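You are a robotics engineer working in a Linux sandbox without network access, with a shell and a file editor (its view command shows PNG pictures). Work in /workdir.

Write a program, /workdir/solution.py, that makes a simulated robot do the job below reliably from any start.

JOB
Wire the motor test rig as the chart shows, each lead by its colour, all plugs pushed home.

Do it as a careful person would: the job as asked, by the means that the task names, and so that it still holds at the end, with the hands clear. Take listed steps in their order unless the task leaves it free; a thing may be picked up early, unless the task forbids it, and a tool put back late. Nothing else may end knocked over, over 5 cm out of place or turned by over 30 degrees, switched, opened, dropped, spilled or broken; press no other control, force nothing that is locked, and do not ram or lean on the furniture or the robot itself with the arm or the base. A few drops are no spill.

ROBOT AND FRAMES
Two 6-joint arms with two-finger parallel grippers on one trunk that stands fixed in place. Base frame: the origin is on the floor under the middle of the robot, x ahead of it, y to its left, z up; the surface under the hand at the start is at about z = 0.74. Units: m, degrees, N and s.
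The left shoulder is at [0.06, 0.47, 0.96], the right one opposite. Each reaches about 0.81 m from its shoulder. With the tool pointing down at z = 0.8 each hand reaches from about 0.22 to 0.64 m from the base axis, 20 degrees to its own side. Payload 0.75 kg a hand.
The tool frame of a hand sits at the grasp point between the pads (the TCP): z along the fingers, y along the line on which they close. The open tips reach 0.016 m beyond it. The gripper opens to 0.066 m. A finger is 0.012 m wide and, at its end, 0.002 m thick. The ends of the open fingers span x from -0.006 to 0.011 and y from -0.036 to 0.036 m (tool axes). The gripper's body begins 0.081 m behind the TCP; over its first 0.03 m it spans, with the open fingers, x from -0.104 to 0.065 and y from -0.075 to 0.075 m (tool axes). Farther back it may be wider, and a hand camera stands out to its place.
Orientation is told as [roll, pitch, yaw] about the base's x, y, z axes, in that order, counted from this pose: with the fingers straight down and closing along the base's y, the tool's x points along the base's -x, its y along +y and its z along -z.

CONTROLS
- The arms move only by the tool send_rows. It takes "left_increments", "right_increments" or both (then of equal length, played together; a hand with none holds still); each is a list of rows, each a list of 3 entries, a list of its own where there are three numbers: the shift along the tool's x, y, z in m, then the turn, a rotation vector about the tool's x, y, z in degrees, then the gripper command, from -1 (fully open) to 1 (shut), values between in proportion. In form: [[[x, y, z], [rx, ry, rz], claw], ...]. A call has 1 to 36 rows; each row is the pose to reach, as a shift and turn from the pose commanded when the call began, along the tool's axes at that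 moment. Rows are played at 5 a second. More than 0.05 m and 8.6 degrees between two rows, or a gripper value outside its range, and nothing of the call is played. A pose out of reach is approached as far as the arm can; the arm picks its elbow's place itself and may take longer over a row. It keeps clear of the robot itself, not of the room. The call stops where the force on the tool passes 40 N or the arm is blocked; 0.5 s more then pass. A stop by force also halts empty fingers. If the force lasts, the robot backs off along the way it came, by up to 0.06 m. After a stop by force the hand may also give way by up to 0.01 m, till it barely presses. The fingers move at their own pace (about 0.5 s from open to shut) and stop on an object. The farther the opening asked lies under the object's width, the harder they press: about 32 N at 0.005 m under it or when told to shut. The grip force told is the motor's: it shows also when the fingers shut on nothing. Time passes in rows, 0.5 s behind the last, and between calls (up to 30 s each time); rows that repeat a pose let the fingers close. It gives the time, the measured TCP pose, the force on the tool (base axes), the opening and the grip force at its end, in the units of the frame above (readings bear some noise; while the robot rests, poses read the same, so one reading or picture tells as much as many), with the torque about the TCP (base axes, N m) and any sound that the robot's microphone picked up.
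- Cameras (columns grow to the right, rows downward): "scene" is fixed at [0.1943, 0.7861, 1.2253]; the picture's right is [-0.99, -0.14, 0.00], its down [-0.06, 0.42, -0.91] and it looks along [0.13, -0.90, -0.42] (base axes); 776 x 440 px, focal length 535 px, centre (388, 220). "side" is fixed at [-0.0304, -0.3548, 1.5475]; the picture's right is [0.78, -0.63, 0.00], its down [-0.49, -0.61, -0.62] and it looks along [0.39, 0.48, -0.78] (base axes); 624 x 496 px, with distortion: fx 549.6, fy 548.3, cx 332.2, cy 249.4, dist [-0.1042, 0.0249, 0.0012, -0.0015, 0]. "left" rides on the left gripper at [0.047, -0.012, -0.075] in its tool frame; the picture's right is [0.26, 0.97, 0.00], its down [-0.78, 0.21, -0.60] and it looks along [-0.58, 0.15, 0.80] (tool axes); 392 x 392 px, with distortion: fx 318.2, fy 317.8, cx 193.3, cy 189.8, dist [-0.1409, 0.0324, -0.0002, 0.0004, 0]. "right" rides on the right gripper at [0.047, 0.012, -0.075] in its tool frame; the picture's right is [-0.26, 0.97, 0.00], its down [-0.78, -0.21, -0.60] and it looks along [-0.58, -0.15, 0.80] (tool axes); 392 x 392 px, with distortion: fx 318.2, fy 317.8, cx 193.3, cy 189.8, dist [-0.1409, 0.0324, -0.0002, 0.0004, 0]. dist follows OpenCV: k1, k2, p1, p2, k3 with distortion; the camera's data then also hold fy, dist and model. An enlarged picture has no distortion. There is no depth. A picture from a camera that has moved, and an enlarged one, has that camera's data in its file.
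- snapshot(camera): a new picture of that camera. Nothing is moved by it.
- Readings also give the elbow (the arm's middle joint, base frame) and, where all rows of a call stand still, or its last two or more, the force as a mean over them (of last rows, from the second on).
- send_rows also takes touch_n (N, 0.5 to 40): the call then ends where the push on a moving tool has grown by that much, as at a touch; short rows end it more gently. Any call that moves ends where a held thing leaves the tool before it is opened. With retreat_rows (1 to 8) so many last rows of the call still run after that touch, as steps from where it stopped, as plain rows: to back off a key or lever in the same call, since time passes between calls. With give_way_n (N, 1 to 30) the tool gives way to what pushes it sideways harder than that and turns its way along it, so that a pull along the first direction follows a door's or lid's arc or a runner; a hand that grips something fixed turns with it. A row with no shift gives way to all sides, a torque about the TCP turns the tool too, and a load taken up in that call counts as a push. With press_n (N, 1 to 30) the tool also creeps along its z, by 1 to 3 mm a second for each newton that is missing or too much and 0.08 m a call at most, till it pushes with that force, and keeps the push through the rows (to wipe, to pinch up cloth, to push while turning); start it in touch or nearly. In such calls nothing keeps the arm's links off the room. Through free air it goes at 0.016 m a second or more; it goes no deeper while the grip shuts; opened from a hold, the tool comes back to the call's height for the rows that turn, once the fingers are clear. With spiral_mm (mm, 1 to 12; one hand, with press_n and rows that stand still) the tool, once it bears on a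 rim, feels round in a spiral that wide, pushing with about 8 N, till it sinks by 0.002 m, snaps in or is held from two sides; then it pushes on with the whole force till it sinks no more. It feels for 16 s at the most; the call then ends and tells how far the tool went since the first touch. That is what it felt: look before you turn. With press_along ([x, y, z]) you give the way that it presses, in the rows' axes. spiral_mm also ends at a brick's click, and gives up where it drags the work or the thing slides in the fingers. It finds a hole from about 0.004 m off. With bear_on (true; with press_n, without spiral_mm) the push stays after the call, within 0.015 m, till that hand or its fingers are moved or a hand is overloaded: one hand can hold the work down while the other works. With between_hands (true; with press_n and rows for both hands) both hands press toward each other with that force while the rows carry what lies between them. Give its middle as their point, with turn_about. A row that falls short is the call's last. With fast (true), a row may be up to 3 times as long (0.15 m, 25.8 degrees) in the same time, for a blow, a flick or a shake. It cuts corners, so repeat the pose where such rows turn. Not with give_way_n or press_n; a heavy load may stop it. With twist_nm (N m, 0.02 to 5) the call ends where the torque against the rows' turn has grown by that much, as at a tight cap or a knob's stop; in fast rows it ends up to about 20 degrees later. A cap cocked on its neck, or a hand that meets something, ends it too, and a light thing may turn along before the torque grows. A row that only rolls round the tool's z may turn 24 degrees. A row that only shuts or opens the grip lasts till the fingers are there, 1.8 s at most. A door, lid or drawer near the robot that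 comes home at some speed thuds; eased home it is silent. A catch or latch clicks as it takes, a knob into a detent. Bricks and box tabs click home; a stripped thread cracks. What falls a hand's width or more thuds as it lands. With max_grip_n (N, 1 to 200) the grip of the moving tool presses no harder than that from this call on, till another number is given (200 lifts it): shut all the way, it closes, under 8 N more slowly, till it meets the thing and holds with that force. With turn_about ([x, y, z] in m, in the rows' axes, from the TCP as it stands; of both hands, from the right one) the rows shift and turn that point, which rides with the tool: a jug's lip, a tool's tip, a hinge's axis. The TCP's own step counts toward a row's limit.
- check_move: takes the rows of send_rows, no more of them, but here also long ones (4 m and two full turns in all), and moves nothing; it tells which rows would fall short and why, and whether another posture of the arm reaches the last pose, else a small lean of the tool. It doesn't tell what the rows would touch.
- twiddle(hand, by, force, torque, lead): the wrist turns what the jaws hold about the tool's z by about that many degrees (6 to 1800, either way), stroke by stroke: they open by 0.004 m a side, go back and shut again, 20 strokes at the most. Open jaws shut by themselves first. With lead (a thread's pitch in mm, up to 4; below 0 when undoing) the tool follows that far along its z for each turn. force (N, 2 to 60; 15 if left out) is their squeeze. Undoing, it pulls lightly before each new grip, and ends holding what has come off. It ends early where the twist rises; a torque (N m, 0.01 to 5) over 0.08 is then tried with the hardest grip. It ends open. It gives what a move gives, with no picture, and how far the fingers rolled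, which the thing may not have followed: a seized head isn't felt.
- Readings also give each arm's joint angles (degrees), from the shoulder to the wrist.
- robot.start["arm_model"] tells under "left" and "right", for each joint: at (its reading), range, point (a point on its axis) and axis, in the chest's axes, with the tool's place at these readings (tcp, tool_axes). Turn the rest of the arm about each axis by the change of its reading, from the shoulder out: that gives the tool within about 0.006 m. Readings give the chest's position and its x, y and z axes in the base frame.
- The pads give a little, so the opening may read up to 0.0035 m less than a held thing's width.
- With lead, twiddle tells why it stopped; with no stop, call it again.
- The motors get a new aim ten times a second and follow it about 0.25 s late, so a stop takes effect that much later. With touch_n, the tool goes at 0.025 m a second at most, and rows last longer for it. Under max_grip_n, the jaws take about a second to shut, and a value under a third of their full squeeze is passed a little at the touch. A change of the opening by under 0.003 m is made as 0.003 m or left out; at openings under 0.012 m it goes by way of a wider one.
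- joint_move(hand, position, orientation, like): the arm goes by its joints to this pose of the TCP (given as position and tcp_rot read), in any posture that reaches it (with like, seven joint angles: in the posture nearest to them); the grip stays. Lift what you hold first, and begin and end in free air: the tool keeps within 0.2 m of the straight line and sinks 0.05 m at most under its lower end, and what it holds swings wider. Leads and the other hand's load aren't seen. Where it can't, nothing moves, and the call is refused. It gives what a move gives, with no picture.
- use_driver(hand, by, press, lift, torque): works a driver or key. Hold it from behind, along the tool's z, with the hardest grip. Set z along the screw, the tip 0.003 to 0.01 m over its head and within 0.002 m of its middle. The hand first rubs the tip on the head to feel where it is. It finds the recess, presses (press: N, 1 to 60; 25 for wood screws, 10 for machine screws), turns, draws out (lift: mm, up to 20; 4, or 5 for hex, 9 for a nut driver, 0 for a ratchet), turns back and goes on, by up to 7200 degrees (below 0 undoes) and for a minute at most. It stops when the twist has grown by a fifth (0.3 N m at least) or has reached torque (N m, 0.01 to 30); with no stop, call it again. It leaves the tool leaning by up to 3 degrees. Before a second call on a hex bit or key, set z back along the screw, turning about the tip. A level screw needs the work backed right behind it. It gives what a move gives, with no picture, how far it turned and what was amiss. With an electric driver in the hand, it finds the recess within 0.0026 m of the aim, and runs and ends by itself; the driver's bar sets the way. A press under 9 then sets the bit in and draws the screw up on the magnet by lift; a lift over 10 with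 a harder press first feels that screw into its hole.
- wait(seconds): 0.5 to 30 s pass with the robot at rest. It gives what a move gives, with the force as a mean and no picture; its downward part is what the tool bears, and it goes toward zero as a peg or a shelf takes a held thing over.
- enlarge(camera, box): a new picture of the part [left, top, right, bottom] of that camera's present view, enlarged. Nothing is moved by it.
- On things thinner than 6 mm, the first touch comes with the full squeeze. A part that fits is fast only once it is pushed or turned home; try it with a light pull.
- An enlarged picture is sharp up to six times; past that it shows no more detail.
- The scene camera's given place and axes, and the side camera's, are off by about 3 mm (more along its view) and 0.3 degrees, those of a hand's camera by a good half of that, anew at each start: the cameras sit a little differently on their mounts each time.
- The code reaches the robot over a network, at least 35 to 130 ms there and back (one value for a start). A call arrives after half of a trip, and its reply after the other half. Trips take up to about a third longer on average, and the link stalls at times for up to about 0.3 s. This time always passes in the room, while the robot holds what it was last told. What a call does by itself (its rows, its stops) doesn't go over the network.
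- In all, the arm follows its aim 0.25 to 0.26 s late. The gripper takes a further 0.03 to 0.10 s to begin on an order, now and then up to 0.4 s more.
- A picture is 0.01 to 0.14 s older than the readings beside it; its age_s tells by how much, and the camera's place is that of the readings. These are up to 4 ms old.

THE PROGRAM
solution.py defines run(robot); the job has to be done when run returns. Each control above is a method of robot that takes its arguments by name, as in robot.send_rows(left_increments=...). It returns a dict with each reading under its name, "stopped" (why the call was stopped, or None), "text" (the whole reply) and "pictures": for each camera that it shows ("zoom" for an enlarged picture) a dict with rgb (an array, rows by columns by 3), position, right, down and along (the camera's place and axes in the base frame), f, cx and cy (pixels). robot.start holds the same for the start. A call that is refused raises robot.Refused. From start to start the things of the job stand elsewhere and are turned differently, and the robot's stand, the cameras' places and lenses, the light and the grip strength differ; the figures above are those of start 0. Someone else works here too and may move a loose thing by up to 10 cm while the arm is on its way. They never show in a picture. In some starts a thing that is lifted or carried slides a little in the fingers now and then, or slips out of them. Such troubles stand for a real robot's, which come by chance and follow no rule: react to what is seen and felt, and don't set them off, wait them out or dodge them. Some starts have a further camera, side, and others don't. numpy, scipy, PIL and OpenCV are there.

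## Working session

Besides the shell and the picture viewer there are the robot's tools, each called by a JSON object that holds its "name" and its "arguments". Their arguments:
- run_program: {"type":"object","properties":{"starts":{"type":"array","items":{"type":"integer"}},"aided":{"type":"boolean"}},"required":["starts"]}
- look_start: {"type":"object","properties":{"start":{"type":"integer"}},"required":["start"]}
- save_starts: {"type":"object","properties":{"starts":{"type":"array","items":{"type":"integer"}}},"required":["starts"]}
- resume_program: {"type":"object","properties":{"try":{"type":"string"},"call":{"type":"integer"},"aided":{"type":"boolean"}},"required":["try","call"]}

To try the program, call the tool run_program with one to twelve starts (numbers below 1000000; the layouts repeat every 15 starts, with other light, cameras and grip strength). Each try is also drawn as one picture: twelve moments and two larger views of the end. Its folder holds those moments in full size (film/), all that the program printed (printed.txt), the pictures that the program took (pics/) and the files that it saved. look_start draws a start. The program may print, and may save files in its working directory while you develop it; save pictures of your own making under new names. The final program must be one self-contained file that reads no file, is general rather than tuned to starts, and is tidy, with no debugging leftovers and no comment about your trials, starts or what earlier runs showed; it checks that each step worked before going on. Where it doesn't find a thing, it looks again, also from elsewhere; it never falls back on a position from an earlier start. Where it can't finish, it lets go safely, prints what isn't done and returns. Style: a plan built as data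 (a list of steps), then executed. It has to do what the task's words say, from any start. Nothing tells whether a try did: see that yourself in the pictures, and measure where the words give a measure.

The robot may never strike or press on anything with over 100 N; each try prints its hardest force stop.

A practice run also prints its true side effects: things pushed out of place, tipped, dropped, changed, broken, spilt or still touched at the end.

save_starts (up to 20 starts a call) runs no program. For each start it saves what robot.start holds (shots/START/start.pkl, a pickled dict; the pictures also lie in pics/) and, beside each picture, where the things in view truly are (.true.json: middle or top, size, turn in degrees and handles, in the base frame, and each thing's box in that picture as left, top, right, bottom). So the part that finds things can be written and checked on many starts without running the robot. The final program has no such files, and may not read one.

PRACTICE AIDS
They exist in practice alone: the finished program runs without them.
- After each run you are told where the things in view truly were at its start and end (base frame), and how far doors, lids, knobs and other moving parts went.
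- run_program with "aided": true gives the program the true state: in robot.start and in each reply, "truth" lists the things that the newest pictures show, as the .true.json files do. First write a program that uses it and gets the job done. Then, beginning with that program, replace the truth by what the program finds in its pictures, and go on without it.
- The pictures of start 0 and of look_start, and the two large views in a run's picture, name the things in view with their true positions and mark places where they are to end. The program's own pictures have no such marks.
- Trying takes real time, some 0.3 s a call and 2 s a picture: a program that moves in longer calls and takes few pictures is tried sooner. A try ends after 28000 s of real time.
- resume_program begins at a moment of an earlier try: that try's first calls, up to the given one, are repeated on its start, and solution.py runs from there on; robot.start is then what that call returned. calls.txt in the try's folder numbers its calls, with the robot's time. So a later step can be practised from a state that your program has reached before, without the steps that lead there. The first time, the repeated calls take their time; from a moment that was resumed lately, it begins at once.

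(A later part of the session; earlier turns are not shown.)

```bash
cd /workdir; for d in runs/006*; do echo $d; cat $d/dev.txt; done
```

```text
runs/006_start1
[  2     2s]    fit 002_001_fing 0.99 of 184 
[  2     2s]    fit 002_002_fing 0.99 of 184 
[  2     2s]    fit 002_003_fing 0.99 of 184 
[  2     2s] left True [-0.  -0.1 -0.2]
[  4     7s]    fit 004_004_fing 0.97 of 186 
[  4     7s]    fit 004_005_fing 0.97 of 186 
[  4     7s]    fit 004_006_fing 0.98 of 186 
[  4     7s] right True [ 0.7  0.9 -2.5]
[  6     7s] row [ 0.471   0.145  -0.0262] 0.6953013955019296
[  8    11s]    fit 008_007_box 0.94 of 190 
[  8    11s] left ease 17 [-0.9 -0.2 -1.4] mm [ 0.3  0.2 -0.3] deg True err [ 4.5 -4.8  3.8] mm [-1.1 -1.3 -0.7] deg
[ 10    13s]    fit 010_008_box 0.96 of 211 
[ 10    13s] left ease 8 [ 1.6 -0.5 -0.5] mm [ 0.4  0.1 -0.2] deg True err [ 1.2 -7.9 -0.2] mm [-1.6  0.1 -1.2] deg
[ 12    15s]    fit 012_009_box 0.93 of 209 
[ 12    15s] left ease 19 [ 2.3 -0.6  2.1] mm [-0.1 -0.7  0.5] deg True err [ 1.7 -8.9  1.8] mm [-1.9 -0.5 -0.7] deg
[ 14    17s]    fit 014_010_box 0.90 of 212 
[ 14    17s] left ease 24 [ 0.1 -0.3 -2.4] mm [ 0.6  0.  -0.3] deg True err [ 0.6 -9.3  0.5] mm [-2.  -0.2 -0.9] deg
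[ 16    20s]    fit 016_011_box 0.91 of 280 
[ 16    20s] left ease 50 True err [ 8.2 -3.6 -0.2] mm [-0.3 -2.5  0.9] deg
[ 18    22s]    fit 018_012_box 0.93 of 151 
[ 18    22s] left ease 39 True err [ 9.3 -0.2 -0.1] mm [ 0.5 -2.4  0.8] deg
[ 21    28s]    fit 021_013_box 0.95 of 170 
[ 21    28s] right ease 35 [-1.2 -4.8 -4.7] mm [-0.7  0.5 -0.2] deg True err [ 3.3 -4.7 -0.5] mm [-2.  -0.3  1.3] deg
[ 23    29s]    fit 023_014_box 0.95 of 211 
[ 23    29s] right ease 24 [-1.2  0.3 -1.8] mm [-0.1 -0.2  0.1] deg True err [ 5.3 -5.3 -0.3] mm [-2.2 -0.3  1.4] deg
[ 25    32s]    fit 025_015_box 0.96 of 201 
[ 25    32s] right ease 20 [-0.6  0.  -1.5] mm [-0.1 -0.1 -0.2] deg True err [ 6.6 -4.8 -0.6] mm [-2.  -0.6  1.4] deg
[ 27    33s]    fit 027_016_box 0.90 of 210 
[ 27    33s] right ease -6 [ 1.3 -1.1 -2.1] mm [-0.4  0.3  0.3] deg True err [ 6.8 -5.7 -1.4] mm [-2.2 -0.2  1.3] deg
[ 29    36s]    fit 029_017_box 0.92 of 274 
[ 29    36s] right ease -5 True err [ 5.8 -4.5 -0.9] mm [-0.7 -0.   2.3] deg
[ 31    38s]    fit 031_018_box 0.94 of 149 
[ 31    38s] right ease 41 True err [ 4.2 -3.9 -0.3] mm [-0.6  0.   2.3] deg
[ 32    42s] state [ 0.4705  0.3417 -0.0083  0.468   0.1361 -0.0075  0.4658 -0.0693 -0.0087  0.739 ] 
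 [ 0.8607  0.2685 -0.3296 -1.2731 -1.887   1.4935] [-0.6125  0.2343 -0.2567 -0.2848  0.8328 -2.7398]
[ 32    42s] rel ['[  1.  205.7   0. ] mm [ 0.  0. -0.] deg', '[  -0.6 -205.3    0. ] mm [ 0.   0.  -0.1] deg']
runs/006_start13
[  2     4s]    fit 002_001_fing 0.99 of 186 
[  2     4s]    fit 002_002_fing 1.00 of 186 
[  2     4s]    fit 002_003_fing 0.99 of 186 
[  2     4s] left True [-1.3 -0.7 -1.7]
[  4     7s]    fit 004_004_fing 0.93 of 178 
[  4     7s]    fit 004_005_fing 0.93 of 178 
[  4     7s]    fit 004_006_fing 0.92 of 178 
[  4     7s] right True [-2.8 -0.5  1.3]
[  6     7s] row [ 0.471  -0.056  -0.0262] 0.4422455134557688
[  8    12s]    fit 008_007_box 0.92 of 129 
[  8    12s] left ease 34 [-1.8  1.6 -0.9] mm [ 0.5  0.1 -0.1] deg True err [-4.2  8.2 -4.6] mm [-0.9  2.9  5.4] deg
[ 10    14s]    fit 010_008_box 0.89 of 216 
[ 10    14s] left ease 29 [-0.   1.2 -0.8] mm [-0.2  0.2 -0.2] deg True err [-1.3 11.1 -3.7] mm [-0.9  2.6  5.6] deg
[ 12    16s]    fit 012_009_box 0.94 of 206 
[ 12    16s] left ease 33 [-1.7 -0.9 -1.3] mm [ 0.4 -0.3  0.1] deg True err [-1.9 10.  -5.2] mm [-0.7  3.5  5.1] deg
[ 14    18s]    fit 014_010_box 0.89 of 218 
[ 14    18s] left ease 14 [-3.6 -2.4 -2.7] mm [-0.1  0.4 -0.4] deg True err [-2.3 10.4 -5.8] mm [-0.7  3.7  4.7] deg
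[ 16    20s]    fit 016_011_box 0.90 of 287 
[ 16    20s] left ease 30 True err [-9.6  2.2  1.9] mm [-0.3  4.6  2.5] deg
[ 18    22s]    fit 018_012_box 0.93 of 150 
[ 18    22s] left ease 48 True err [-10.8   0.1   1.1] mm [-1.   4.3  3.5] deg
[ 21    28s]    fit 021_013_box 0.96 of 145 
[ 21    28s] right ease 26 [ 0.1 -2.7 -0.2] mm [-0.6 -0.4  0.2] deg True err [-2.3 -2.3 -0. ] mm [ 2.4  0.8 -4.5] deg
[ 23    30s]    fit 023_014_box 0.94 of 213 
[ 23    30s] right ease 16 [ 0.4  1.8 -0.8] mm [ 0.4  0.1 -0.3] deg True err [-0.7 -2.8 -1.2] mm [ 2.8  0.7 -4.5] deg
[ 25    32s]    fit 025_015_box 0.89 of 207 
[ 25    32s] right ease 27 [2.  2.9 2.4] mm [ 0.  -0.1 -0.3] deg True err [-0.5 -2.5 -1.3] mm [ 2.6  1.1 -4.4] deg
[ 27    34s]    fit 027_016_box 0.91 of 222 
[ 27    34s] right ease 31 [2.6 2.6 1.6] mm [ 0.3 -0.5  0.1] deg True err [-0.2 -2.7 -1.9] mm [ 2.8  0.9 -4.2] deg
[ 29    36s]    fit 029_017_box 0.91 of 299 
[ 29    36s] right ease 48 True err [-1.   1.1  0.2] mm [ 0.6  0.7 -4.6] deg
[ 31    39s]    fit 031_018_box 0.95 of 175 
[ 31    39s] right ease 46 True err [-0.7  1.8  0.3] mm [ 0.7  0.4 -4.7] deg
[ 32    41s] state [ 0.4615  0.1456  0.009   0.4627 -0.06    0.0077  0.4636 -0.2653  0.003   0.7383] 
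 [-2.1432 -0.3075  0.3606  4.5014  1.4585  1.0791] [-0.4348 -0.0302  0.0815  1.2584 -0.366   3.7131]
[ 32    41s] rel ['[  0.4 205.6   0. ] mm [0.  0.  0.1] deg', '[  -0.7 -205.3    0. ] mm [ 0.   0.  -0.3] deg']
runs/006_start2
[  2     3s]    fit 002_001_fing 0.99 of 177 
[  2     3s]    fit 002_002_fing 1.00 of 177 
[  2     3s]    fit 002_003_fing 1.00 of 177 
[  2     3s] left True [ 1.6 -0.6  1.2]
[  4     6s]    fit 004_004_fing 0.99 of 176 
[  4     6s]    fit 004_005_fing 0.99 of 176 
[  4     6s]    fit 004_006_fing 0.99 of 176 
[  4     6s] right True [-1.5 -3.   0.9]
[  6     6s] row [ 0.525  -0.014  -0.0436] 0.6759499488626431
[  8    11s]    fit 008_007_box 0.78 of 165 
[  8    11s]    fit 008_008_box 0.26 of 190 
[  8    11s]    fit 008_009_box 0.72 of 166 
[  8    11s]    fit 008_010_box 0.79 of 165 
[  8    11s]    fit 008_011_box 0.44 of 212 
[  8    11s]    fit 008_012_box 0.84 of 167 
[  8    11s]    fit 008_013_box 0.35 of 196 
[  8    11s]    fit 008_014_box 0.48 of 202 
[  8    11s]    fit 008_015_box 0.42 of 185 
[  8    11s]    fit 008_016_box 0.57 of 198 
[  8    11s]    fit 008_017_box 0.51 of 159 
[  8    11s]    fit 008_018_box 0.83 of 168 
[  8    11s] left ease 29 [-3.  -0.  -3.2] mm [0.3 0.2 0. ] deg True err [-2.8  2.1 -3.5] mm [-0.9  1.7  2.3] deg
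[ 10    14s]    fit 010_019_box 0.90 of 209 
[ 10    14s] left ease 24 [-0.2 -2.2  0.4] mm [-0.1  0.2 -0.1] deg True err [-2.2  7.  -0.7] mm [-0.4  1.6  3.4] deg
[ 12    16s]    fit 012_020_box 0.90 of 209 
[ 12    16s] left ease 34 [ -1.3   2.2 -12.1] mm [ 1.3  0.3 -0.2] deg True err [-1.6  7.  -1.2] mm [-0.   2.   2.7] deg
[ 14    18s]    fit 014_021_box 0.79 of 213 
[ 14    18s]    fit 014_022_box 0.79 of 213 
[ 14    18s]    fit 014_023_box 0.79 of 213 
[ 14    18s]    fit 014_024_box 0.79 of 213 
[ 14    18s]    fit 014_025_box 0.78 of 213 
[ 14    18s]    fit 014_026_box 0.78 of 213 
[ 14    18s]    fit 014_027_box 0.79 of 213 
[ 14    18s]    fit 014_028_box 0.77 of 213 
[ 14    18s]    fit 014_029_box 0.78 of 213 
[ 14    18s]    fit 014_030_box 0.78 of 213 
[ 14    18s]    fit 014_031_box 0.79 of 213 
[ 14    18s]    fit 014_032_box 0.78 of 213 
[ 14    18s] left ease 19 [ 1.8 -1.2 -1. ] mm [ 0.2 -0.2 -0.2] deg True err [-2.   7.2 -1.1] mm [-0.2  2.2  2.8] deg
[ 16    22s]    fit 016_033_box 0.90 of 286 
[ 16    22s] left ease 34 True err [-8.2 -1.7  4.9] mm [-1.6  3.2  0.2] deg
[ 18    25s]    fit 018_034_box 0.79 of 163 
[ 18    25s] left ease 48 True err [-8.5 -3.8  3.7] mm [-2.   2.9  0.7] deg
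[ 21    30s]    fit 021_035_box 0.96 of 171 
[ 21    30s] right ease 29 [ 1.4 -2.2 -1.8] mm [-0.4  0.1  0.1] deg True err [ 0.2 -0.8  3.5] mm [-0.4 -0.5  0.3] deg
[ 23    32s]    fit 023_036_box 0.95 of 212 
[ 23    32s] right ease 20 [-0.5  1.2 -1.8] mm [0.1 0.1 0.2] deg True err [0.8 0.8 2.1] mm [-0.3 -0.6  0.7] deg
[ 25    34s]    fit 025_037_box 0.97 of 208 
[ 25    34s] right ease 30 [-0.7 -0.1 -1.3] mm [-0.3 -0.1 -0.4] deg True err [0.2 0.8 2.4] mm [-0.2 -0.8  0.3] deg
[ 27    36s]    fit 027_038_box 0.90 of 232 
[ 27    36s] right ease 23 [-0.6  1.9  0.3] mm [-0.4 -0.1  0.7] deg True err [0.9 1.2 2.3] mm [-0.2 -1.   0.4] deg
[ 29    38s]    fit 029_039_box 0.89 of 300 
[ 29    38s] right ease 38 True err [ 1.2 -1.7  0.5] mm [-1. -1.  0.] deg
[ 31    40s]    fit 031_040_box 0.95 of 174 
[ 31    40s] right ease 49 True err [ 1.5 -2.   0.5] mm [-1.1 -0.8  0.1] deg
[ 32    43s] state [ 0.5103  0.1947  0.009   0.5123 -0.0106  0.0059  0.513  -0.2159  0.0041  0.7401] 
 [-1.3386 -0.3758 -0.1064  3.5919  1.1679 -1.1196] [ 0.3045  0.0049 -0.1357 -1.3057  0.2341  0.7535]
[ 32    43s] rel ['[ -0.8 205.3   0. ] mm [0.  0.  0.2] deg', '[  -0.4 -205.3    0. ] mm [ 0.   0.  -0.1] deg']
```

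```bash
cd /workdir && ls && cat build.sh && cat src/a_models.py src/b_vision.py
```

```text
ba.py
ba2.py
base_x.py
build.sh
fing.py
fr.py
geo.py
grid.py
kin.py
kin2.py
lib.py
mont.py
pics
runs
shots
solution.py
src
start0
t1.py
t2.py
t3.py
t4.py
t5.py
trow.py
v
vis0.py
#!/bin/bash
cd /workdir
cat src/[a-y]_*.py > lib.py
cat lib.py $1 src/z_dev.py > solution.py
python3 -c "import ast;ast.parse(open('/workdir/solution.py').read())"
"""Wire the motor test rig: four leads, eight banana plugs, each pushed home in its socket.

The arms' readings are some millimetres and degrees off, so all is measured by fitting the
outlines of boxes, sockets, plugs and fingers to the hand cameras' pictures.
Units are metres and radians unless a name or comment says otherwise; poses are 4 x 4 matrices.
"""
from collections import namedtuple

import cv2
import numpy as np
from numpy.linalg import inv, norm
from scipy.spatial import ConvexHull
from scipy.spatial.transform import Rotation

DEG = np.pi / 180

# The rig, left to right. A box's frame lies at the foot of its front, x pointing into the box.
Box = namedtuple("Box", "along_row width rgb")
BOXES = [Box(0.205, 0.11, (150, 152, 145)), Box(0.0, 0.18, (45, 78, 108)), Box(-0.205, 0.11, (45, 110, 68))]
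BOX_DEPTH, BOX_HEIGHT, SOCKET_HEIGHT = 0.075, 0.075, 0.034
SOCKETS = {"0 V": (0, 0.022), "+12 V": (0, -0.022),
           "IN +": (1, 0.066), "IN -": (1, 0.024), "OUT A": (1, -0.024), "OUT B": (1, -0.066),
           "M 1": (2, 0.022), "M 2": (2, -0.022)}
CHART = {"black": ("0 V", "IN -"), "red": ("+12 V", "IN +"),
         "yellow": ("OUT A", "M 1"), "blue": ("OUT B", "M 2")}
TABLE_Z, TABLE_RGB = 0.74, (125, 160, 148)

# A plug's frame lies in the middle of its body, x pointing along the pin.
PLUG_HALF, PLUG_NOSE, PLUG_TIP, PLUG_TAIL = 0.006, 0.015, 0.031, -0.025


class Failed(Exception):
    """A step did not work."""


# ---------------------------------------------------------------- poses and shapes

def frame(position=(0, 0, 0), rotation=np.eye(3)):
    pose = np.eye(4)
    pose[:3, :3], pose[:3, 3] = rotation, position
    return pose


def twist(*six):
    """The pose of a shift and a rotation vector."""
    return frame(six[:3], Rotation.from_rotvec(six[3:]).as_matrix())


def gap(start, end):
    """Shift and rotation vector from one pose to another, in the axes that both are given in."""
    return np.r_[end[:3, 3] - start[:3, 3], Rotation.from_matrix(end[:3, :3] @ start[:3, :3].T).as_rotvec()]


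def nudged(pose, step):
    """The pose that lies at this gap from the given one."""
    return frame(pose[:3, 3] + step[:3], Rotation.from_rotvec(step[3:]).as_matrix() @ pose[:3, :3])


def carried(pose, points):
    return points @ pose[:3, :3].T + pose[:3, 3]


def level(x, y, z, yaw=0.0):
    return twist(x, y, z, 0, 0, yaw)


def yaw_of(pose):
    return np.arctan2(pose[1, 0], pose[0, 0])


def leaning(tilt):
    """The tool's pose in a level frame, its fingers tilted from straight down towards that frame's x."""
    return twist(0, 0, 0, 0, np.pi - tilt, 0)


class Shape:
    """A convex solid or flat figure, given by points on it."""

    def __init__(self, points):
        self.points = np.array(points, float)
        self.planes = None
        if np.ptp(self.points, axis=0).min() > 0:
            self.planes = np.unique(ConvexHull(self.points).equations.round(6), axis=0)

    def blocks(self, eye, points, margin):
        """Which of the points this solid, grown by the margin, hides from the eye."""
        height = self.planes[:, :3] @ eye + self.planes[:, 3] - margin
        rate = (points - eye) @ self.planes[:, :3].T
        reach = -height / np.where(np.abs(rate) < 1e-12, 1e-12, rate)
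        return np.where(rate < 0, reach, 0).max(1) < np.minimum(np.where(rate >= 0, reach, 1).min(1), 1)


def rounded_block(low, high, radius):
    round_, up = np.meshgrid(*[np.linspace(0, np.pi / 2, 5)] * 2)
    octant = np.stack([np.cos(round_) * np.cos(up), np.sin(round_) * np.cos(up), np.sin(up)], -1).reshape(-1, 3)
    middle, half = np.add(high, low) / 2, np.subtract(high, low) / 2
    return Shape(np.vstack([middle + np.array([i, j, k]) * (half - radius + radius * octant[:21])
                            for i in (-1, 1) for j in (-1, 1) for k in (-1, 1)]))


def turned(profile, sides=16):
    """The figure of revolution about x through these (x, radius) pairs."""
    angles = np.linspace(0, 2 * np.pi, sides, endpoint=False)
    return Shape([(x, r * np.cos(a), r * np.sin(a)) for x, r in profile for a in angles])


BOX_SHAPES = [rounded_block((0, -b.width / 2, 0), (BOX_DEPTH, b.width / 2, BOX_HEIGHT), 0.003) for b in BOXES]
SOCKET_SHAPES = [turned([(0, 0.009)], 48), turned([(0, 0.0023)], 24)]
PLUG_BODY = rounded_block((-PLUG_NOSE, -PLUG_HALF, -PLUG_HALF), (PLUG_NOSE, PLUG_HALF, PLUG_HALF), 0.0015)
PLUG_PIN = turned([(PLUG_NOSE, 0.002)] + [(PLUG_TIP - 0.002 + 0.002 * np.sin(a), 0.002 * np.cos(a))
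                                          for a in np.linspace(0, 1.5, 5)])
PLUG_SLEEVE = turned([(-PLUG_NOSE, 0.0042), (PLUG_TAIL, 0.0028)])
PLUG_CORD = turned([(PLUG_TAIL, 0.003), (PLUG_TAIL - 0.02, 0.004)], 8)
PLUG_SHAPES = [PLUG_BODY, PLUG_PIN, PLUG_SLEEVE]

# The finger on the tool's +y side and the slide that carries it, measured from its pad.
FINGER = np.array([(0.0081, 0, 0.017), (-0.0018, 0, 0.017), (0.0081, 0.002, 0.017), (-0.0018, 0.002, 0.017),
                   (0.0209, 0.0066, -0.05), (-0.0259, 0.0066, -0.05), (0.0209, 0.033, -0.05), (-0.0259, 0.033, -0.05)])
SLIDE = np.array([(x, y, z) for x, z in ((0.0305, -0.047), (0.0265, -0.037), (0.0, -0.04), (0.0, -0.062), (0.029, -0.062))
                  for y in (0.0055, 0.04)])
FINGERS = {side: (Shape(FINGER * (1, side, 1)), Shape(SLIDE * (1, side, 1))) for side in (-1, 1)}
FINGER_TIP = np.array([0.003, 0.0, 0.017])


# ---------------------------------------------------------------- fitting shapes to pictures

class View:
    """A picture with its camera."""

    def __init__(self, picture):
        self.rgb = picture["rgb"]
        self.focal = np.array([picture["f"], picture.get("fy", picture["f"])])
        self.centre = np.array([picture["cx"], picture["cy"]])
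        self.lens = picture.get("dist", np.zeros(5))
        axes = np.column_stack([picture["right"], picture["down"], picture["along"]])
        self.told = frame(picture["position"], Rotation.from_matrix(axes).as_matrix())
        self.tones = cv2.GaussianBlur(np.sqrt(self.rgb.astype(np.float32) / 255), (0, 0), 0.8)

    def project(self, points):
        """Pixels of points that are given in the camera's frame."""
        x, y = np.moveaxis(points[..., :2] / np.maximum(points[..., 2:], 1e-3), -1, 0)
        k1, k2, p1, p2 = self.lens[:4]
        r2 = np.minimum(x * x + y * y, 1.5)
        gain = 1 + k1 * r2 + k2 * r2 * r2
        return self.centre + self.focal * np.stack([x * gain + 2 * p1 * x * y + p2 * (r2 + 2 * x * x),
                                                    y * gain + 2 * p2 * x * y + p1 * (r2 + 2 * y * y)], -1)

    def shows(self, pixels, border=2):
        return ((pixels > border) & (pixels < np.array(self.rgb.shape[1::-1]) - 1 - border)).all(-1)

    def sample(self, pixels, image=None):
        return cv2.remap(self.tones if image is None else image, np.clip(pixels, -9, 9999).astype(np.float32),
                         None, cv2.INTER_LINEAR, borderMode=cv2.BORDER_REPLICATE)

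    def outline(self, shape, pose, spacing=4):
        """Points along a shape's outline, in its own frame, and the outline's normals in the picture."""
        seen = carried(pose, shape.points)
        if seen[:, 2].min() < 0.005:
            return np.zeros((0, 3)), np.zeros((0, 2))
        flat = (seen[:, :2] / seen[:, 2:] * self.focal).astype(np.float32)
        first = cv2.convexHull(flat, returnPoints=False)[:, 0]
        second = np.roll(first, -1)
        sides = flat[second] - flat[first]
        lengths = norm(sides, axis=1) + 1e-9
        marks = np.r_[0, np.cumsum(lengths)]
        places = np.linspace(0, marks[-1], int(np.clip(marks[-1] / spacing, 12, 500)), endpoint=False)
        k = np.searchsorted(marks, places, side="right") - 1
        share = (places - marks[k]) / lengths[k]
        share = (share * seen[first[k], 2] / (share * seen[first[k], 2] + (1 - share) * seen[second[k], 2]))[:, None]
        points = shape.points[first[k]] * (1 - share) + shape.points[second[k]] * share
        return points, sides[k, ::-1] * (1, -1) / lengths[k, None]

    def nearest_edges(self, pixels, normals, span):
        """How far along each normal the likeliest edge lies, and how strong it is."""
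        steps = np.arange(-span - 1, span + 1.01, 0.5)
        lines = pixels[:, None] + normals[:, None] * steps[:, None]
        across = (normals[:, ::-1] * (1.2, -1.2))[:, None]
        profile = (self.sample(lines - across) + self.sample(lines) + self.sample(lines + across)) / 3
        slope = norm(profile[:, 2:] - profile[:, :-2], axis=-1)
        before, at, after, steps = slope[:, :-2], slope[:, 1:-1], slope[:, 2:], steps[2:-2]
        merit = np.where((at >= before) & (at >= after), at * np.exp(-(steps / span) ** 2), 0)
        best = np.arange(len(merit)), merit.argmax(1)
        bend = np.minimum(before[best] - 2 * at[best] + after[best], -1e-6)
        return (steps[best[1]] + np.clip(0.25 * (before[best] - after[best]) / bend, -0.5, 0.5),
                np.where(merit[best] > 0, at[best], 0))

    def best_shift(self, pixels, normals, radius):
        """The shift in the picture that lays the most outline on edges running its way."""
        dx, dy = cv2.Sobel(self.tones, -1, 1, 0), cv2.Sobel(self.tones, -1, 0, 1)
        maps = []
        for angle in np.arange(8) * np.pi / 8:
            along = norm(dx * np.cos(angle) + dy * np.sin(angle), axis=-1)
            athwart = norm(dy * np.cos(angle) - dx * np.sin(angle), axis=-1)
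            strength = np.clip(along - 0.7 * athwart, 0, 0.15).astype(np.float32)
            maps.append(np.pad(cv2.GaussianBlur(strength, (0, 0), 1.5 + radius / 25), radius))
        size = 2 * radius + 1
        votes = np.zeros((size, size), np.float32)
        kinds = np.round(np.arctan2(normals[:, 1], normals[:, 0]) / np.pi * 8).astype(int) % 8
        for (u, v), kind in zip(np.round(pixels).astype(int), kinds):
            votes += maps[kind][v:v + size, u:u + size]
        away = np.linspace(-1, 1, size) ** 2
        votes *= 1 - 0.15 * (away + away[:, None])
        return np.array(np.unravel_index(votes.argmax(), votes.shape)[::-1]) - radius


def hidden(points, solids, margin):
    """Which points lie behind any of the (shape, pose) solids, all in the camera's frame."""
    result = np.zeros(len(points), bool)
    for shape, pose in solids:
        back = inv(pose)
        result |= shape.blocks(back[:3, 3], carried(back, points), margin)
    return result


Fit = namedtuple("Fit", "state covariance support counts")


def fit(view, shapes, poses_of, mean, covariance, screens=(), margin=0.001, guess=None):
    """Update a Gaussian belief so that the shapes, at poses_of(state) in the camera's frame, meet the edges seen.

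    The screens are (shape, pose) solids that may be in the way. For each shape the result also tells
    how many outline points were in view and how many of them found an edge.
    """
    state, information = mean if guess is None else guess, inv(covariance)
    poses = poses_of(state)
    rates = np.array([[gap(a, b) / 1e-6 for a, b in zip(poses, poses_of(state + 1e-6 * unit))]
                      for unit in np.eye(len(state))])
    result = Fit(mean, covariance, np.zeros(len(shapes)), np.zeros(len(shapes)))
    for span in (None, 9, 6, 4, 3, 3):
        poses = poses_of(state)
        outlines = [view.outline(shape, pose) for shape, pose in zip(shapes, poses)]
        owner = np.concatenate([np.full(len(own), k) for k, (own, _) in enumerate(outlines)])
        points = np.vstack([carried(pose, own) for pose, (own, _) in zip(poses, outlines)])
        normals = np.vstack([own for _, own in outlines])
        keep = view.shows(view.project(points), 4)
        keep[keep] = ~hidden(points[keep], screens, margin)
        for k, shape in enumerate(shapes):
            if shape.planes is not None:
                others = keep & (owner != k)
                keep[others] = ~hidden(points[others], [(shape, poses[k])], -0.0003)
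        if keep.sum() < 12:
            return result
        owner, points, normals = owner[keep], points[keep], normals[keep]
        pixels = view.project(points)
        levers = points - np.array(poses)[owner, :3, 3]
        motion = rates[:, owner, :3] + np.cross(rates[:, owner, 3:], levers)
        slopes = ((view.project(points + 1e-6 * motion) - pixels) * normals).sum(-1).T / 1e-6
        if span is None:
            spread = np.sqrt(np.mean(np.sum(slopes @ covariance * slopes, 1)))
            offsets = normals @ view.best_shift(pixels, normals, int(np.clip(3 * spread, 4, 60)))
            found, scale = np.ones(len(pixels), bool), 1e3
        else:
            offsets, strength = view.nearest_edges(pixels, normals, span)
            found, scale = strength > 0.008, span / 3
        noise = np.maximum(2.0, 0.0005 * view.focal[0] / points[:, 2])
        step = np.zeros(len(state))
        for _ in range(4):
            weighted = slopes.T * (found / (1 + ((offsets - slopes @ step) / scale) ** 2) ** 2 / noise ** 2)
            total = information + weighted @ slopes
            step = np.linalg.solve(total, weighted @ offsets - (information @ (state - mean) if span else 0))
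        state = state + step
    good = found & (np.abs(offsets - slopes @ step) < 1.2)
    return Fit(state, inv(total), np.bincount(owner, good, len(shapes)), np.bincount(owner, None, len(shapes)))


def share_found(result, which=slice(None)):
    return result.support[which].sum() / max(result.counts[which].sum(), 1)


def tints(rgb):
    """Colour apart from brightness: the logarithms of red and of blue against green."""
    logs = np.log(np.asarray(rgb, np.float32) + 10)
    return logs[..., (0, 2)] - logs[..., 1:2]


def find_row(views):
    """Place (x, y, yaw) of the row of boxes whose colours agree best with the pictures, and that agreement."""
    spots, colours = [], []
    for box in BOXES:
        for y in box.along_row + np.linspace(-0.44, 0.44, 6) * box.width:
            spots += [(0, y, 0.01), (0, y, 0.05), (0, y, 0.068), (0.008, y, BOX_HEIGHT), (0.067, y, BOX_HEIGHT)]
            spots += [(-0.012, y, 0), (-0.03, y, 0)]
            colours += [box.rgb] * 5 + [TABLE_RGB] * 2
    spots, expected = np.array(spots) + (0, 0, TABLE_Z), tints(colours)
    maps = [tints(cv2.GaussianBlur(view.rgb, (0, 0), 2)) for view in views]

    def agreement(xs, ys, yaw):
        places = np.stack(np.meshgrid(xs, ys, [0.0]), -1).reshape(-1, 1, 3)
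        points = carried(level(0, 0, 0, yaw), spots) + places
        total = np.zeros(len(places))
        for view, image in zip(views, maps):
            pixels = view.project(carried(inv(view.told), points))
            used = view.shows(pixels)[..., None]
            count = used.sum(1, keepdims=True) + 1e-6
            seen, model = (used * (a - (used * a).sum(1, keepdims=True) / count)
                           for a in (view.sample(pixels, image), expected))
            total += (seen * model).sum((1, 2)) / np.sqrt(
                ((seen ** 2).sum((1, 2)) + 1) * ((expected - expected.mean(0)) ** 2).sum())
        k = total.argmax()
        return total[k] / len(views), places[k, 0, 0], places[k, 0, 1], yaw

    _, x, y, yaw = max(agreement(np.arange(0.3, 0.7, 0.012), np.arange(-0.35, 0.35, 0.012), yaw)
                       for yaw in np.arange(-24, 25, 3) * DEG)
    near = np.linspace(-0.018, 0.018, 13)
    score, *place = max(agreement(x + near, y + near, yaw + turn) for turn in np.arange(-4, 4.1, 0.5) * DEG)
    return np.array(place), score
```

```bash
cd /workdir && cat src/c_arm.py src/d_bench.py src/z_dev.py t5.py
```

```text
# ---------------------------------------------------------------- the arms

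JOINTS = [0, 1, 3, 4, 5, 6]                                   # the third listed joint is rigid
PLAY = np.array([0.3, 0.62, 0.52, 0.2, 0.15, 0.25]) * DEG     # how far friction holds each joint behind its aim
WIDEST = 0.066


class Arm:
    """One arm, in terms of its own readings."""

    def __init__(self, robot, name):
        self.robot, self.name = robot, name
        self.side = 1 if name == "left" else -1
        model = robot.start["arm_model"][name]
        self.chest = frame(robot.start["chest position"], np.array(robot.start["chest axes"]).T)
        self.zero, self.limits = (np.radians([model[key][j] for j in JOINTS]) for key in ("at", "range"))
        self.pivots, self.axes = (np.array([model[key][j] for j in JOINTS]) for key in ("point", "axis"))
        self.axes /= norm(self.axes, axis=1, keepdims=True)
        self.flange = frame(model["tcp"], Rotation.from_matrix(np.array(model["tool_axes"]).T).as_matrix())
        self.lag, self.claw = np.zeros(6), -1.0
        self.note(robot.start)
        self.told_mount = inv(self.pose) @ View(robot.start["pictures"][name]).told
        self.mount = self.told_mount

    def note(self, reply):
        turn = Rotation.from_euler("xyz", reply[self.name + "_tcp_rot"], degrees=True).as_matrix()
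        self.pose = frame(reply[self.name + "_position"], turn @ leaning(0)[:3, :3])
        self.angles = self.solve(self.pose, np.radians(reply[self.name + "_joint angles"])[JOINTS])
        self.width = reply[self.name + "_width"]
        self.force = np.array(reply.get(self.name + "_mean force", reply[self.name + "_contact_force"]))

    def chain(self, angles):
        """The tool's pose and the Jacobian at these joint angles."""
        pose, pivots, axes = self.chest, [], []
        for pivot, axis, turn in zip(self.pivots, self.axes, Rotation.from_rotvec(
                self.axes * (angles - self.zero)[:, None]).as_matrix()):
            pivots.append(carried(pose, pivot))
            axes.append(pose[:3, :3] @ axis)
            pose = pose @ frame(pivot - turn @ pivot, turn)
        pose = pose @ self.flange
        return pose, np.hstack([np.cross(axes, pose[:3, 3] - pivots), axes]).T

    def solve(self, goal, angles=None):
        """Joint angles for a pose, sought from the given ones or else from the usual posture."""
        if angles is None:
            bearing = np.arctan2(self.side * (self.pivots[0, 1] - goal[1, 3]), goal[0, 3] - self.pivots[0, 0])
            angles = np.array([bearing, 0.4, 1.8, -0.4, 0.9, bearing + self.side * yaw_of(goal @ inv(leaning(0)))])
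        for _ in range(30):
            pose, jacobian = self.chain(angles)
            step = np.linalg.solve(jacobian.T @ jacobian + 1e-6 * np.eye(6), jacobian.T @ gap(pose, goal))
            angles = angles + step * min(1, 0.4 / (np.abs(step).max() + 1e-9))
            if np.abs(step).max() < 1e-4:
                break
        return angles

    def ease(self, goal):
        """How far the arm is, at this pose, from its limits and from a straight elbow or wrist; below 0: too near."""
        angles = self.solve(goal)
        if norm(gap(self.chain(angles)[0], goal)) > 1e-3:
            return -1.0
        room = np.minimum(angles - self.limits[:, 0], self.limits[:, 1] - angles).min()
        return min(room - 8 * DEG, angles[2] - 35 * DEG, angles[4] - 8 * DEG)

    def send(self, rows, **options):
        reply = self.robot.send_rows(**{self.name + "_increments": rows}, **options)
        self.note(reply)
        return reply

    def follow(self, goals, stride=0.025, **options):
        """Pass through the poses along straight lines, aiming past the last by what friction holds back."""
        end = self.solve(goals[-1], self.angles if norm(gap(self.pose, goals[-1])) < 0.3 else None)
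        last_leg = gap(goals[-2] if len(goals) > 1 else self.pose, goals[-1])
        heading = np.linalg.lstsq(self.chain(end)[1], last_leg, rcond=1e-3)[0]
        firmness = np.clip(np.abs(heading) / (0.12 * DEG) - 0.4, 0, 1)
        lag = self.lag + firmness * (np.sign(heading) * PLAY - self.lag)
        aims = [self.aim(self.pose, self.angles, self.lag), *goals[:-1], self.aim(goals[-1], end, lag)]
        path = []
        for start, goal in zip(aims, aims[1:]):
            leg = gap(start, goal)
            count = int(np.ceil(max(norm(leg[:3]) / stride, norm(leg[3:]) / (5 * DEG), 1)))
            path += [nudged(start, leg * k / count) for k in range(1, count + 1)]
        path.append(path[-1])
        origin = aims[0]
        while path:
            part, path = path[:36], path[36:]
            steps = [gap(np.eye(4), inv(origin) @ pose) for pose in part]
            reply = self.send([[s[:3].tolist(), np.degrees(s[3:]).tolist(), self.claw] for s in steps], **options)
            if reply["stopped"]:
                self.lag = np.zeros(6)
                return False
            origin = part[-1]
        self.lag = np.clip(lag + end - self.angles, -PLAY, PLAY)
        return True

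    def aim(self, pose, angles, lag):
        return nudged(pose, self.chain(angles)[1] @ lag)

    def set_opening(self, width):
        self.claw = float(np.clip(1 - 2 * width / WIDEST, -1, 1))
        self.send([[[0, 0, 0], [0, 0, 0], self.claw]] * 2)

    def fingers(self, mount=None):
        """The fingers, then their slides, as (shape, pose) in the camera's frame."""
        eye = inv(self.mount if mount is None else mount)
        return [(FINGERS[side][part], eye @ level(0, side * self.width / 2, 0)) for part in (0, 1) for side in (-1, 1)]

    def look(self, around=None, size=0):
        """A picture by the hand's camera: whole, or enlarged about a point in the camera's frame."""
        if around is None:
            return View(self.robot.snapshot(camera=self.name)["pictures"][self.name])
        whole = View(self.robot.start["pictures"][self.name])
        corner = np.clip(whole.project(around) - size / 2, 0, np.array(whole.rgb.shape[1::-1]) - size)
        box = [int(v) for v in (*corner, *(corner + size))]
        return View(self.robot.enlarge(camera=self.name, box=box)["pictures"]["zoom"])

    def find_mount(self):
        """Measure where the camera sits on the hand by how it sees the fingers; tells whether that worked."""
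        view, best = self.look(), None
        for start in np.array([(0, 0, 0), (0.002, 0, 0.002), (-0.002, 0, -0.002)]):
            result = fit(view, [shape for shape, _ in self.fingers()[:2]],
                         lambda shift: [pose for _, pose in self.fingers(frame(shift) @ self.told_mount)[:2]],
                         np.zeros(3), np.eye(3) * 0.003 ** 2, self.fingers()[2:], guess=start)
            if best is None or share_found(result) > share_found(best):
                best = result
        if share_found(best) > 0.6:
            self.mount = frame(best.state) @ self.told_mount
        return share_found(best) > 0.6


# ---------------------------------------------------------------- where things truly are

class Bench:
    """A joint belief about the boxes' places, the table's height and the errors of both arms' readings.

    The state holds (x, y, yaw) for each box, the table's height, and for each arm six joint offsets
    and six numbers for the error that these leave, which fades as the arm moves on.
    """

    DRIFT = np.array([0.0012] * 3 + [0.35 * DEG] * 3)

    def __init__(self, arms, row):
        x, y, yaw = row
        self.state, self.covariance = np.zeros(34), np.zeros((34, 34))
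        self.state[:10] = [v for b in BOXES
                           for v in (x - b.along_row * np.sin(yaw), y + b.along_row * np.cos(yaw), yaw)] + [TABLE_Z]
        shared = np.vstack([[[1, 0, -b.along_row], [0, 1, 0], [0, 0, 1]] for b in BOXES]) * (0.015, 0.02, 3 * DEG)
        own = [0.002, 0.002, 0.7 * DEG] * 3 + [0.003] + [*np.array([1, 1, 1, 2.5, 2.5, 2.5]) * DEG, *self.DRIFT] * 2
        self.covariance[:9, :9] = shared @ shared.T
        self.covariance += np.diag(np.square(own))
        self.slots = {arm.name: 10 + 12 * k for k, arm in enumerate(arms)}
        self.last_seen_at = {arm.name: arm.pose for arm in arms}

    @property
    def table(self):
        return self.state[9]

    def box(self, index, state=None):
        state = self.state if state is None else state
        return level(*state[3 * index:3 * index + 2], state[9], state[3 * index + 2])

    def socket(self, name, state=None):
        index, offset = SOCKETS[name]
        return self.box(index, state) @ level(0, offset, SOCKET_HEIGHT)

    def boxes_in(self, camera):
        return [(shape, inv(camera) @ self.box(k)) for k, shape in enumerate(BOX_SHAPES)]

    def kept_share(self, arm, pose):
        way = gap(self.last_seen_at[arm.name], pose)
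        return 0.98 * np.exp(-norm(way[:3]) / 0.25 - norm(way[3:]) / 1.0)

    def error(self, arm, pose, angles):
        slot = self.slots[arm.name]
        return (arm.chain(angles)[1] @ self.state[slot:slot + 6]
                + self.kept_share(arm, pose) * self.state[slot + 6:slot + 12])

    def tool(self, arm):
        """Where the arm's tool truly is."""
        return nudged(arm.pose, self.error(arm, arm.pose, arm.angles))

    def camera(self, arm, view):
        """Where the hand's camera truly was for this picture."""
        pose = view.told @ inv(arm.told_mount)
        return nudged(pose, self.error(arm, pose, arm.angles)) @ arm.mount

    def reading_for(self, arm, goal):
        """What the arm will read when its tool truly is at the goal."""
        reading, angles = goal, arm.angles if norm(gap(arm.pose, goal)) < 0.3 else None
        for _ in range(2):
            angles = arm.solve(reading, angles)
            reading = nudged(goal, -self.error(arm, reading, angles))
        return reading

    def sight(self, arm, view, screens=(), tries=1, margin=0.0015):
        """Learn from the boxes and sockets in a hand camera's picture; returns the fit if it was good."""
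        slot, pose = self.slots[arm.name], view.told @ inv(arm.told_mount)
        drift, kept = slice(slot + 6, slot + 12), self.kept_share(arm, pose)
        self.state[drift] *= kept
        self.covariance[drift] *= kept
        self.covariance[:, drift] *= kept
        self.covariance[drift, drift] += np.diag(self.DRIFT ** 2 * (1 - kept ** 2))
        self.last_seen_at[arm.name] = pose
        jacobian = arm.chain(arm.angles)[1]

        def poses_of(state):
            eye = inv(nudged(pose, jacobian @ state[slot:slot + 6] + state[drift]) @ arm.mount)
            return ([eye @ self.box(k, state) for k in range(len(BOXES))]
                    + [eye @ self.socket(name, state) @ level(-0.0002, 0, 0) for name in SOCKETS for _ in SOCKET_SHAPES])

        shapes, screens = BOX_SHAPES + SOCKET_SHAPES * len(SOCKETS), arm.fingers() + list(screens)
        guesses = np.random.default_rng(0).multivariate_normal(self.state, self.covariance, tries)
        guesses[0], best = self.state, None
        for guess in guesses:
            result = fit(view, shapes, poses_of, self.state, self.covariance, screens, margin, guess)
            if best is None or share_found(result) > share_found(best):
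                best = result
            if share_found(best) > 0.85:
                break
        if share_found(best) < 0.62 or best.support.sum() < 20:
            return None
        self.state, self.covariance = best.state, best.covariance
        return best


# ======== development hooks (not part of the final program)
import os, pickle, sys, time, traceback
np.set_printoptions(precision=4, suppress=True, linewidth=170)
_LOG = []
_T = {"t": 0.0, "calls": 0}
def log(*a):
    with open("dev.txt", "a") as f:
        print("[%3d %5.0fs]" % (_T["calls"], _T["t"]), *a, file=f)
def mm(v): return np.round(np.asarray(v) * 1e3, 1)
def six(v): return "%s mm %s deg" % (mm(v[:3]), np.round(np.degrees(v[3:]), 1))
class _Spy:
    def __init__(self, robot): self._r = robot; self.start = robot.start; self.truth = robot.start.get("truth")
    def __getattr__(self, name):
        def call(**k):
            o = getattr(self._r, name)(**k)
            _T["calls"] += 1; _T["t"] = o.get("time") or _T["t"]
            if o.get("truth"): self.truth = o["truth"]
            _LOG.append((name, k, {a: b for a, b in o.items() if a != "pictures"}))
            if o.get("stopped"): log("STOP", o["stopped"])
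            extra = [l for l in o["text"].split("\n") if not l.startswith(("time", "left_", "right_", "chest", "taken", "left joints", "right joints")) and "f, cx and cy" not in l and l != o.get("stopped")]
            if extra: log("TEXT", extra)
            return o
        return call
_fit = fit
_N = [0]
def overlay(view, shapes, poses, screens=(), margin=0.001):
    im = cv2.resize(view.rgb[..., ::-1], None, fx=2, fy=2, interpolation=cv2.INTER_CUBIC)
    for shape, pose in zip(shapes, poses):
        p, _ = view.outline(shape, pose, 5)
        if len(p):
            p = carried(pose, p); uv = view.project(p); h = hidden(p, screens, margin)
            for u, hh in zip(uv[view.shows(uv)], h[view.shows(uv)]):
                cv2.circle(im, tuple(np.round(u * 2 + .5).astype(int)), 1, (0, 255, 0) if hh else (255, 0, 255), -1)
    return im
def fit(view, shapes, poses_of, mean, covariance, screens=(), margin=0.001, guess=None):
    r = _fit(view, shapes, poses_of, mean, covariance, screens, margin, guess)
    _N[0] += 1
    kind = "box" if len(shapes) > 5 else "fing" if len(shapes) == 2 else "plug"
    os.makedirs("fits", exist_ok=True)
    name = "fits/%03d_%03d_%s" % (_T["calls"], _N[0], kind)
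    cv2.imwrite(name + ".jpg", overlay(view, shapes, poses_of(r.state), screens, margin), [cv2.IMWRITE_JPEG_QUALITY, 80])
    log("   fit", name[5:], "%.2f of %d" % (share_found(r), r.counts.sum()), ("%s/%s" % (r.support.astype(int), r.counts.astype(int))) if kind == "plug" else "")
    return r
_run = run
def run(robot):
    try:
        _run(_Spy(robot))
    except Exception:
        log(traceback.format_exc()); print(traceback.format_exc()[-600:])
    finally:
        pickle.dump(dict(start={a: b for a, b in robot.start.items()}, log=_LOG), open("log.pkl", "wb"))


def run(robot):
    arms = [Arm(robot, "left"), Arm(robot, "right")]
    for arm in arms:
        arm.follow([level(0.24, 0.38 * arm.side, 0.97) @ leaning(5 * DEG)])
        log(arm.name, arm.find_mount(), mm((arm.mount - arm.told_mount)[:3, 3]))
    views = [View(robot.snapshot(camera=c)["pictures"][c]) for c in ("scene", "side") if c in robot.start["pictures"]]
    row, score = find_row(views)
    log("row", row, score)
    bench = Bench(arms, row)
    for arm in arms:
        own = 1 - arm.side
        for index, back, y, z, tilt, yaw in ((own, .14, 0, .13, 25, 0), (own, .09, -.02, .07, 30, 0), (1, .15, .09, .12, 30, -10), (1, .11, .04, .07, 33, 0)):
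            goal = bench.box(index) @ level(-back, y * arm.side, z, yaw * DEG * arm.side) @ leaning(tilt * DEG)
            r = bench.reading_for(arm, goal)
            arm.follow([r])
            ok = bench.sight(arm, arm.look(), tries=12)
            log(arm.name, "ease %.0f" % (arm.ease(goal) / DEG), six(gap(r, arm.pose)), ok is not None, "err", six(gap(arm.pose, bench.tool(arm))))
        for x, y in ((-.2, .08), (-.2, .22)):
            goal = bench.box(1) @ level(x, y * arm.side, 0.19) @ leaning(-5 * DEG)
            arm.follow([bench.reading_for(arm, goal)])
            v = arm.look()
            ok = bench.sight(arm, v)
            pickle.dump(dict(pic=dict(rgb=v.rgb), view=v, camera=bench.camera(arm, v), screens=[(k, p) for k, (s, p) in enumerate(arm.fingers())], state=bench.state, truth=robot.truth), open("top_%s_%d.pkl" % (arm.name, y * 100), "wb")) if False else None
            log(arm.name, "ease %.0f" % (arm.ease(goal) / DEG), ok is not None, "err", six(gap(arm.pose, bench.tool(arm))))
            np.savez("top_%s_%d.npz" % (arm.name, y * 100), rgb=v.rgb, camera=bench.camera(arm, v), mount=arm.mount, state=bench.state)
        arm.follow([level(0.24, 0.38 * arm.side, 0.97) @ leaning(5 * DEG)])
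    log("state", bench.state[:10], "\n", np.degrees(bench.state[10:16]), np.degrees(bench.state[22:28]))
    log("rel", [six(gap(np.eye(4), inv(bench.box(1)) @ bench.box(k))) for k in (0, 2)])
```

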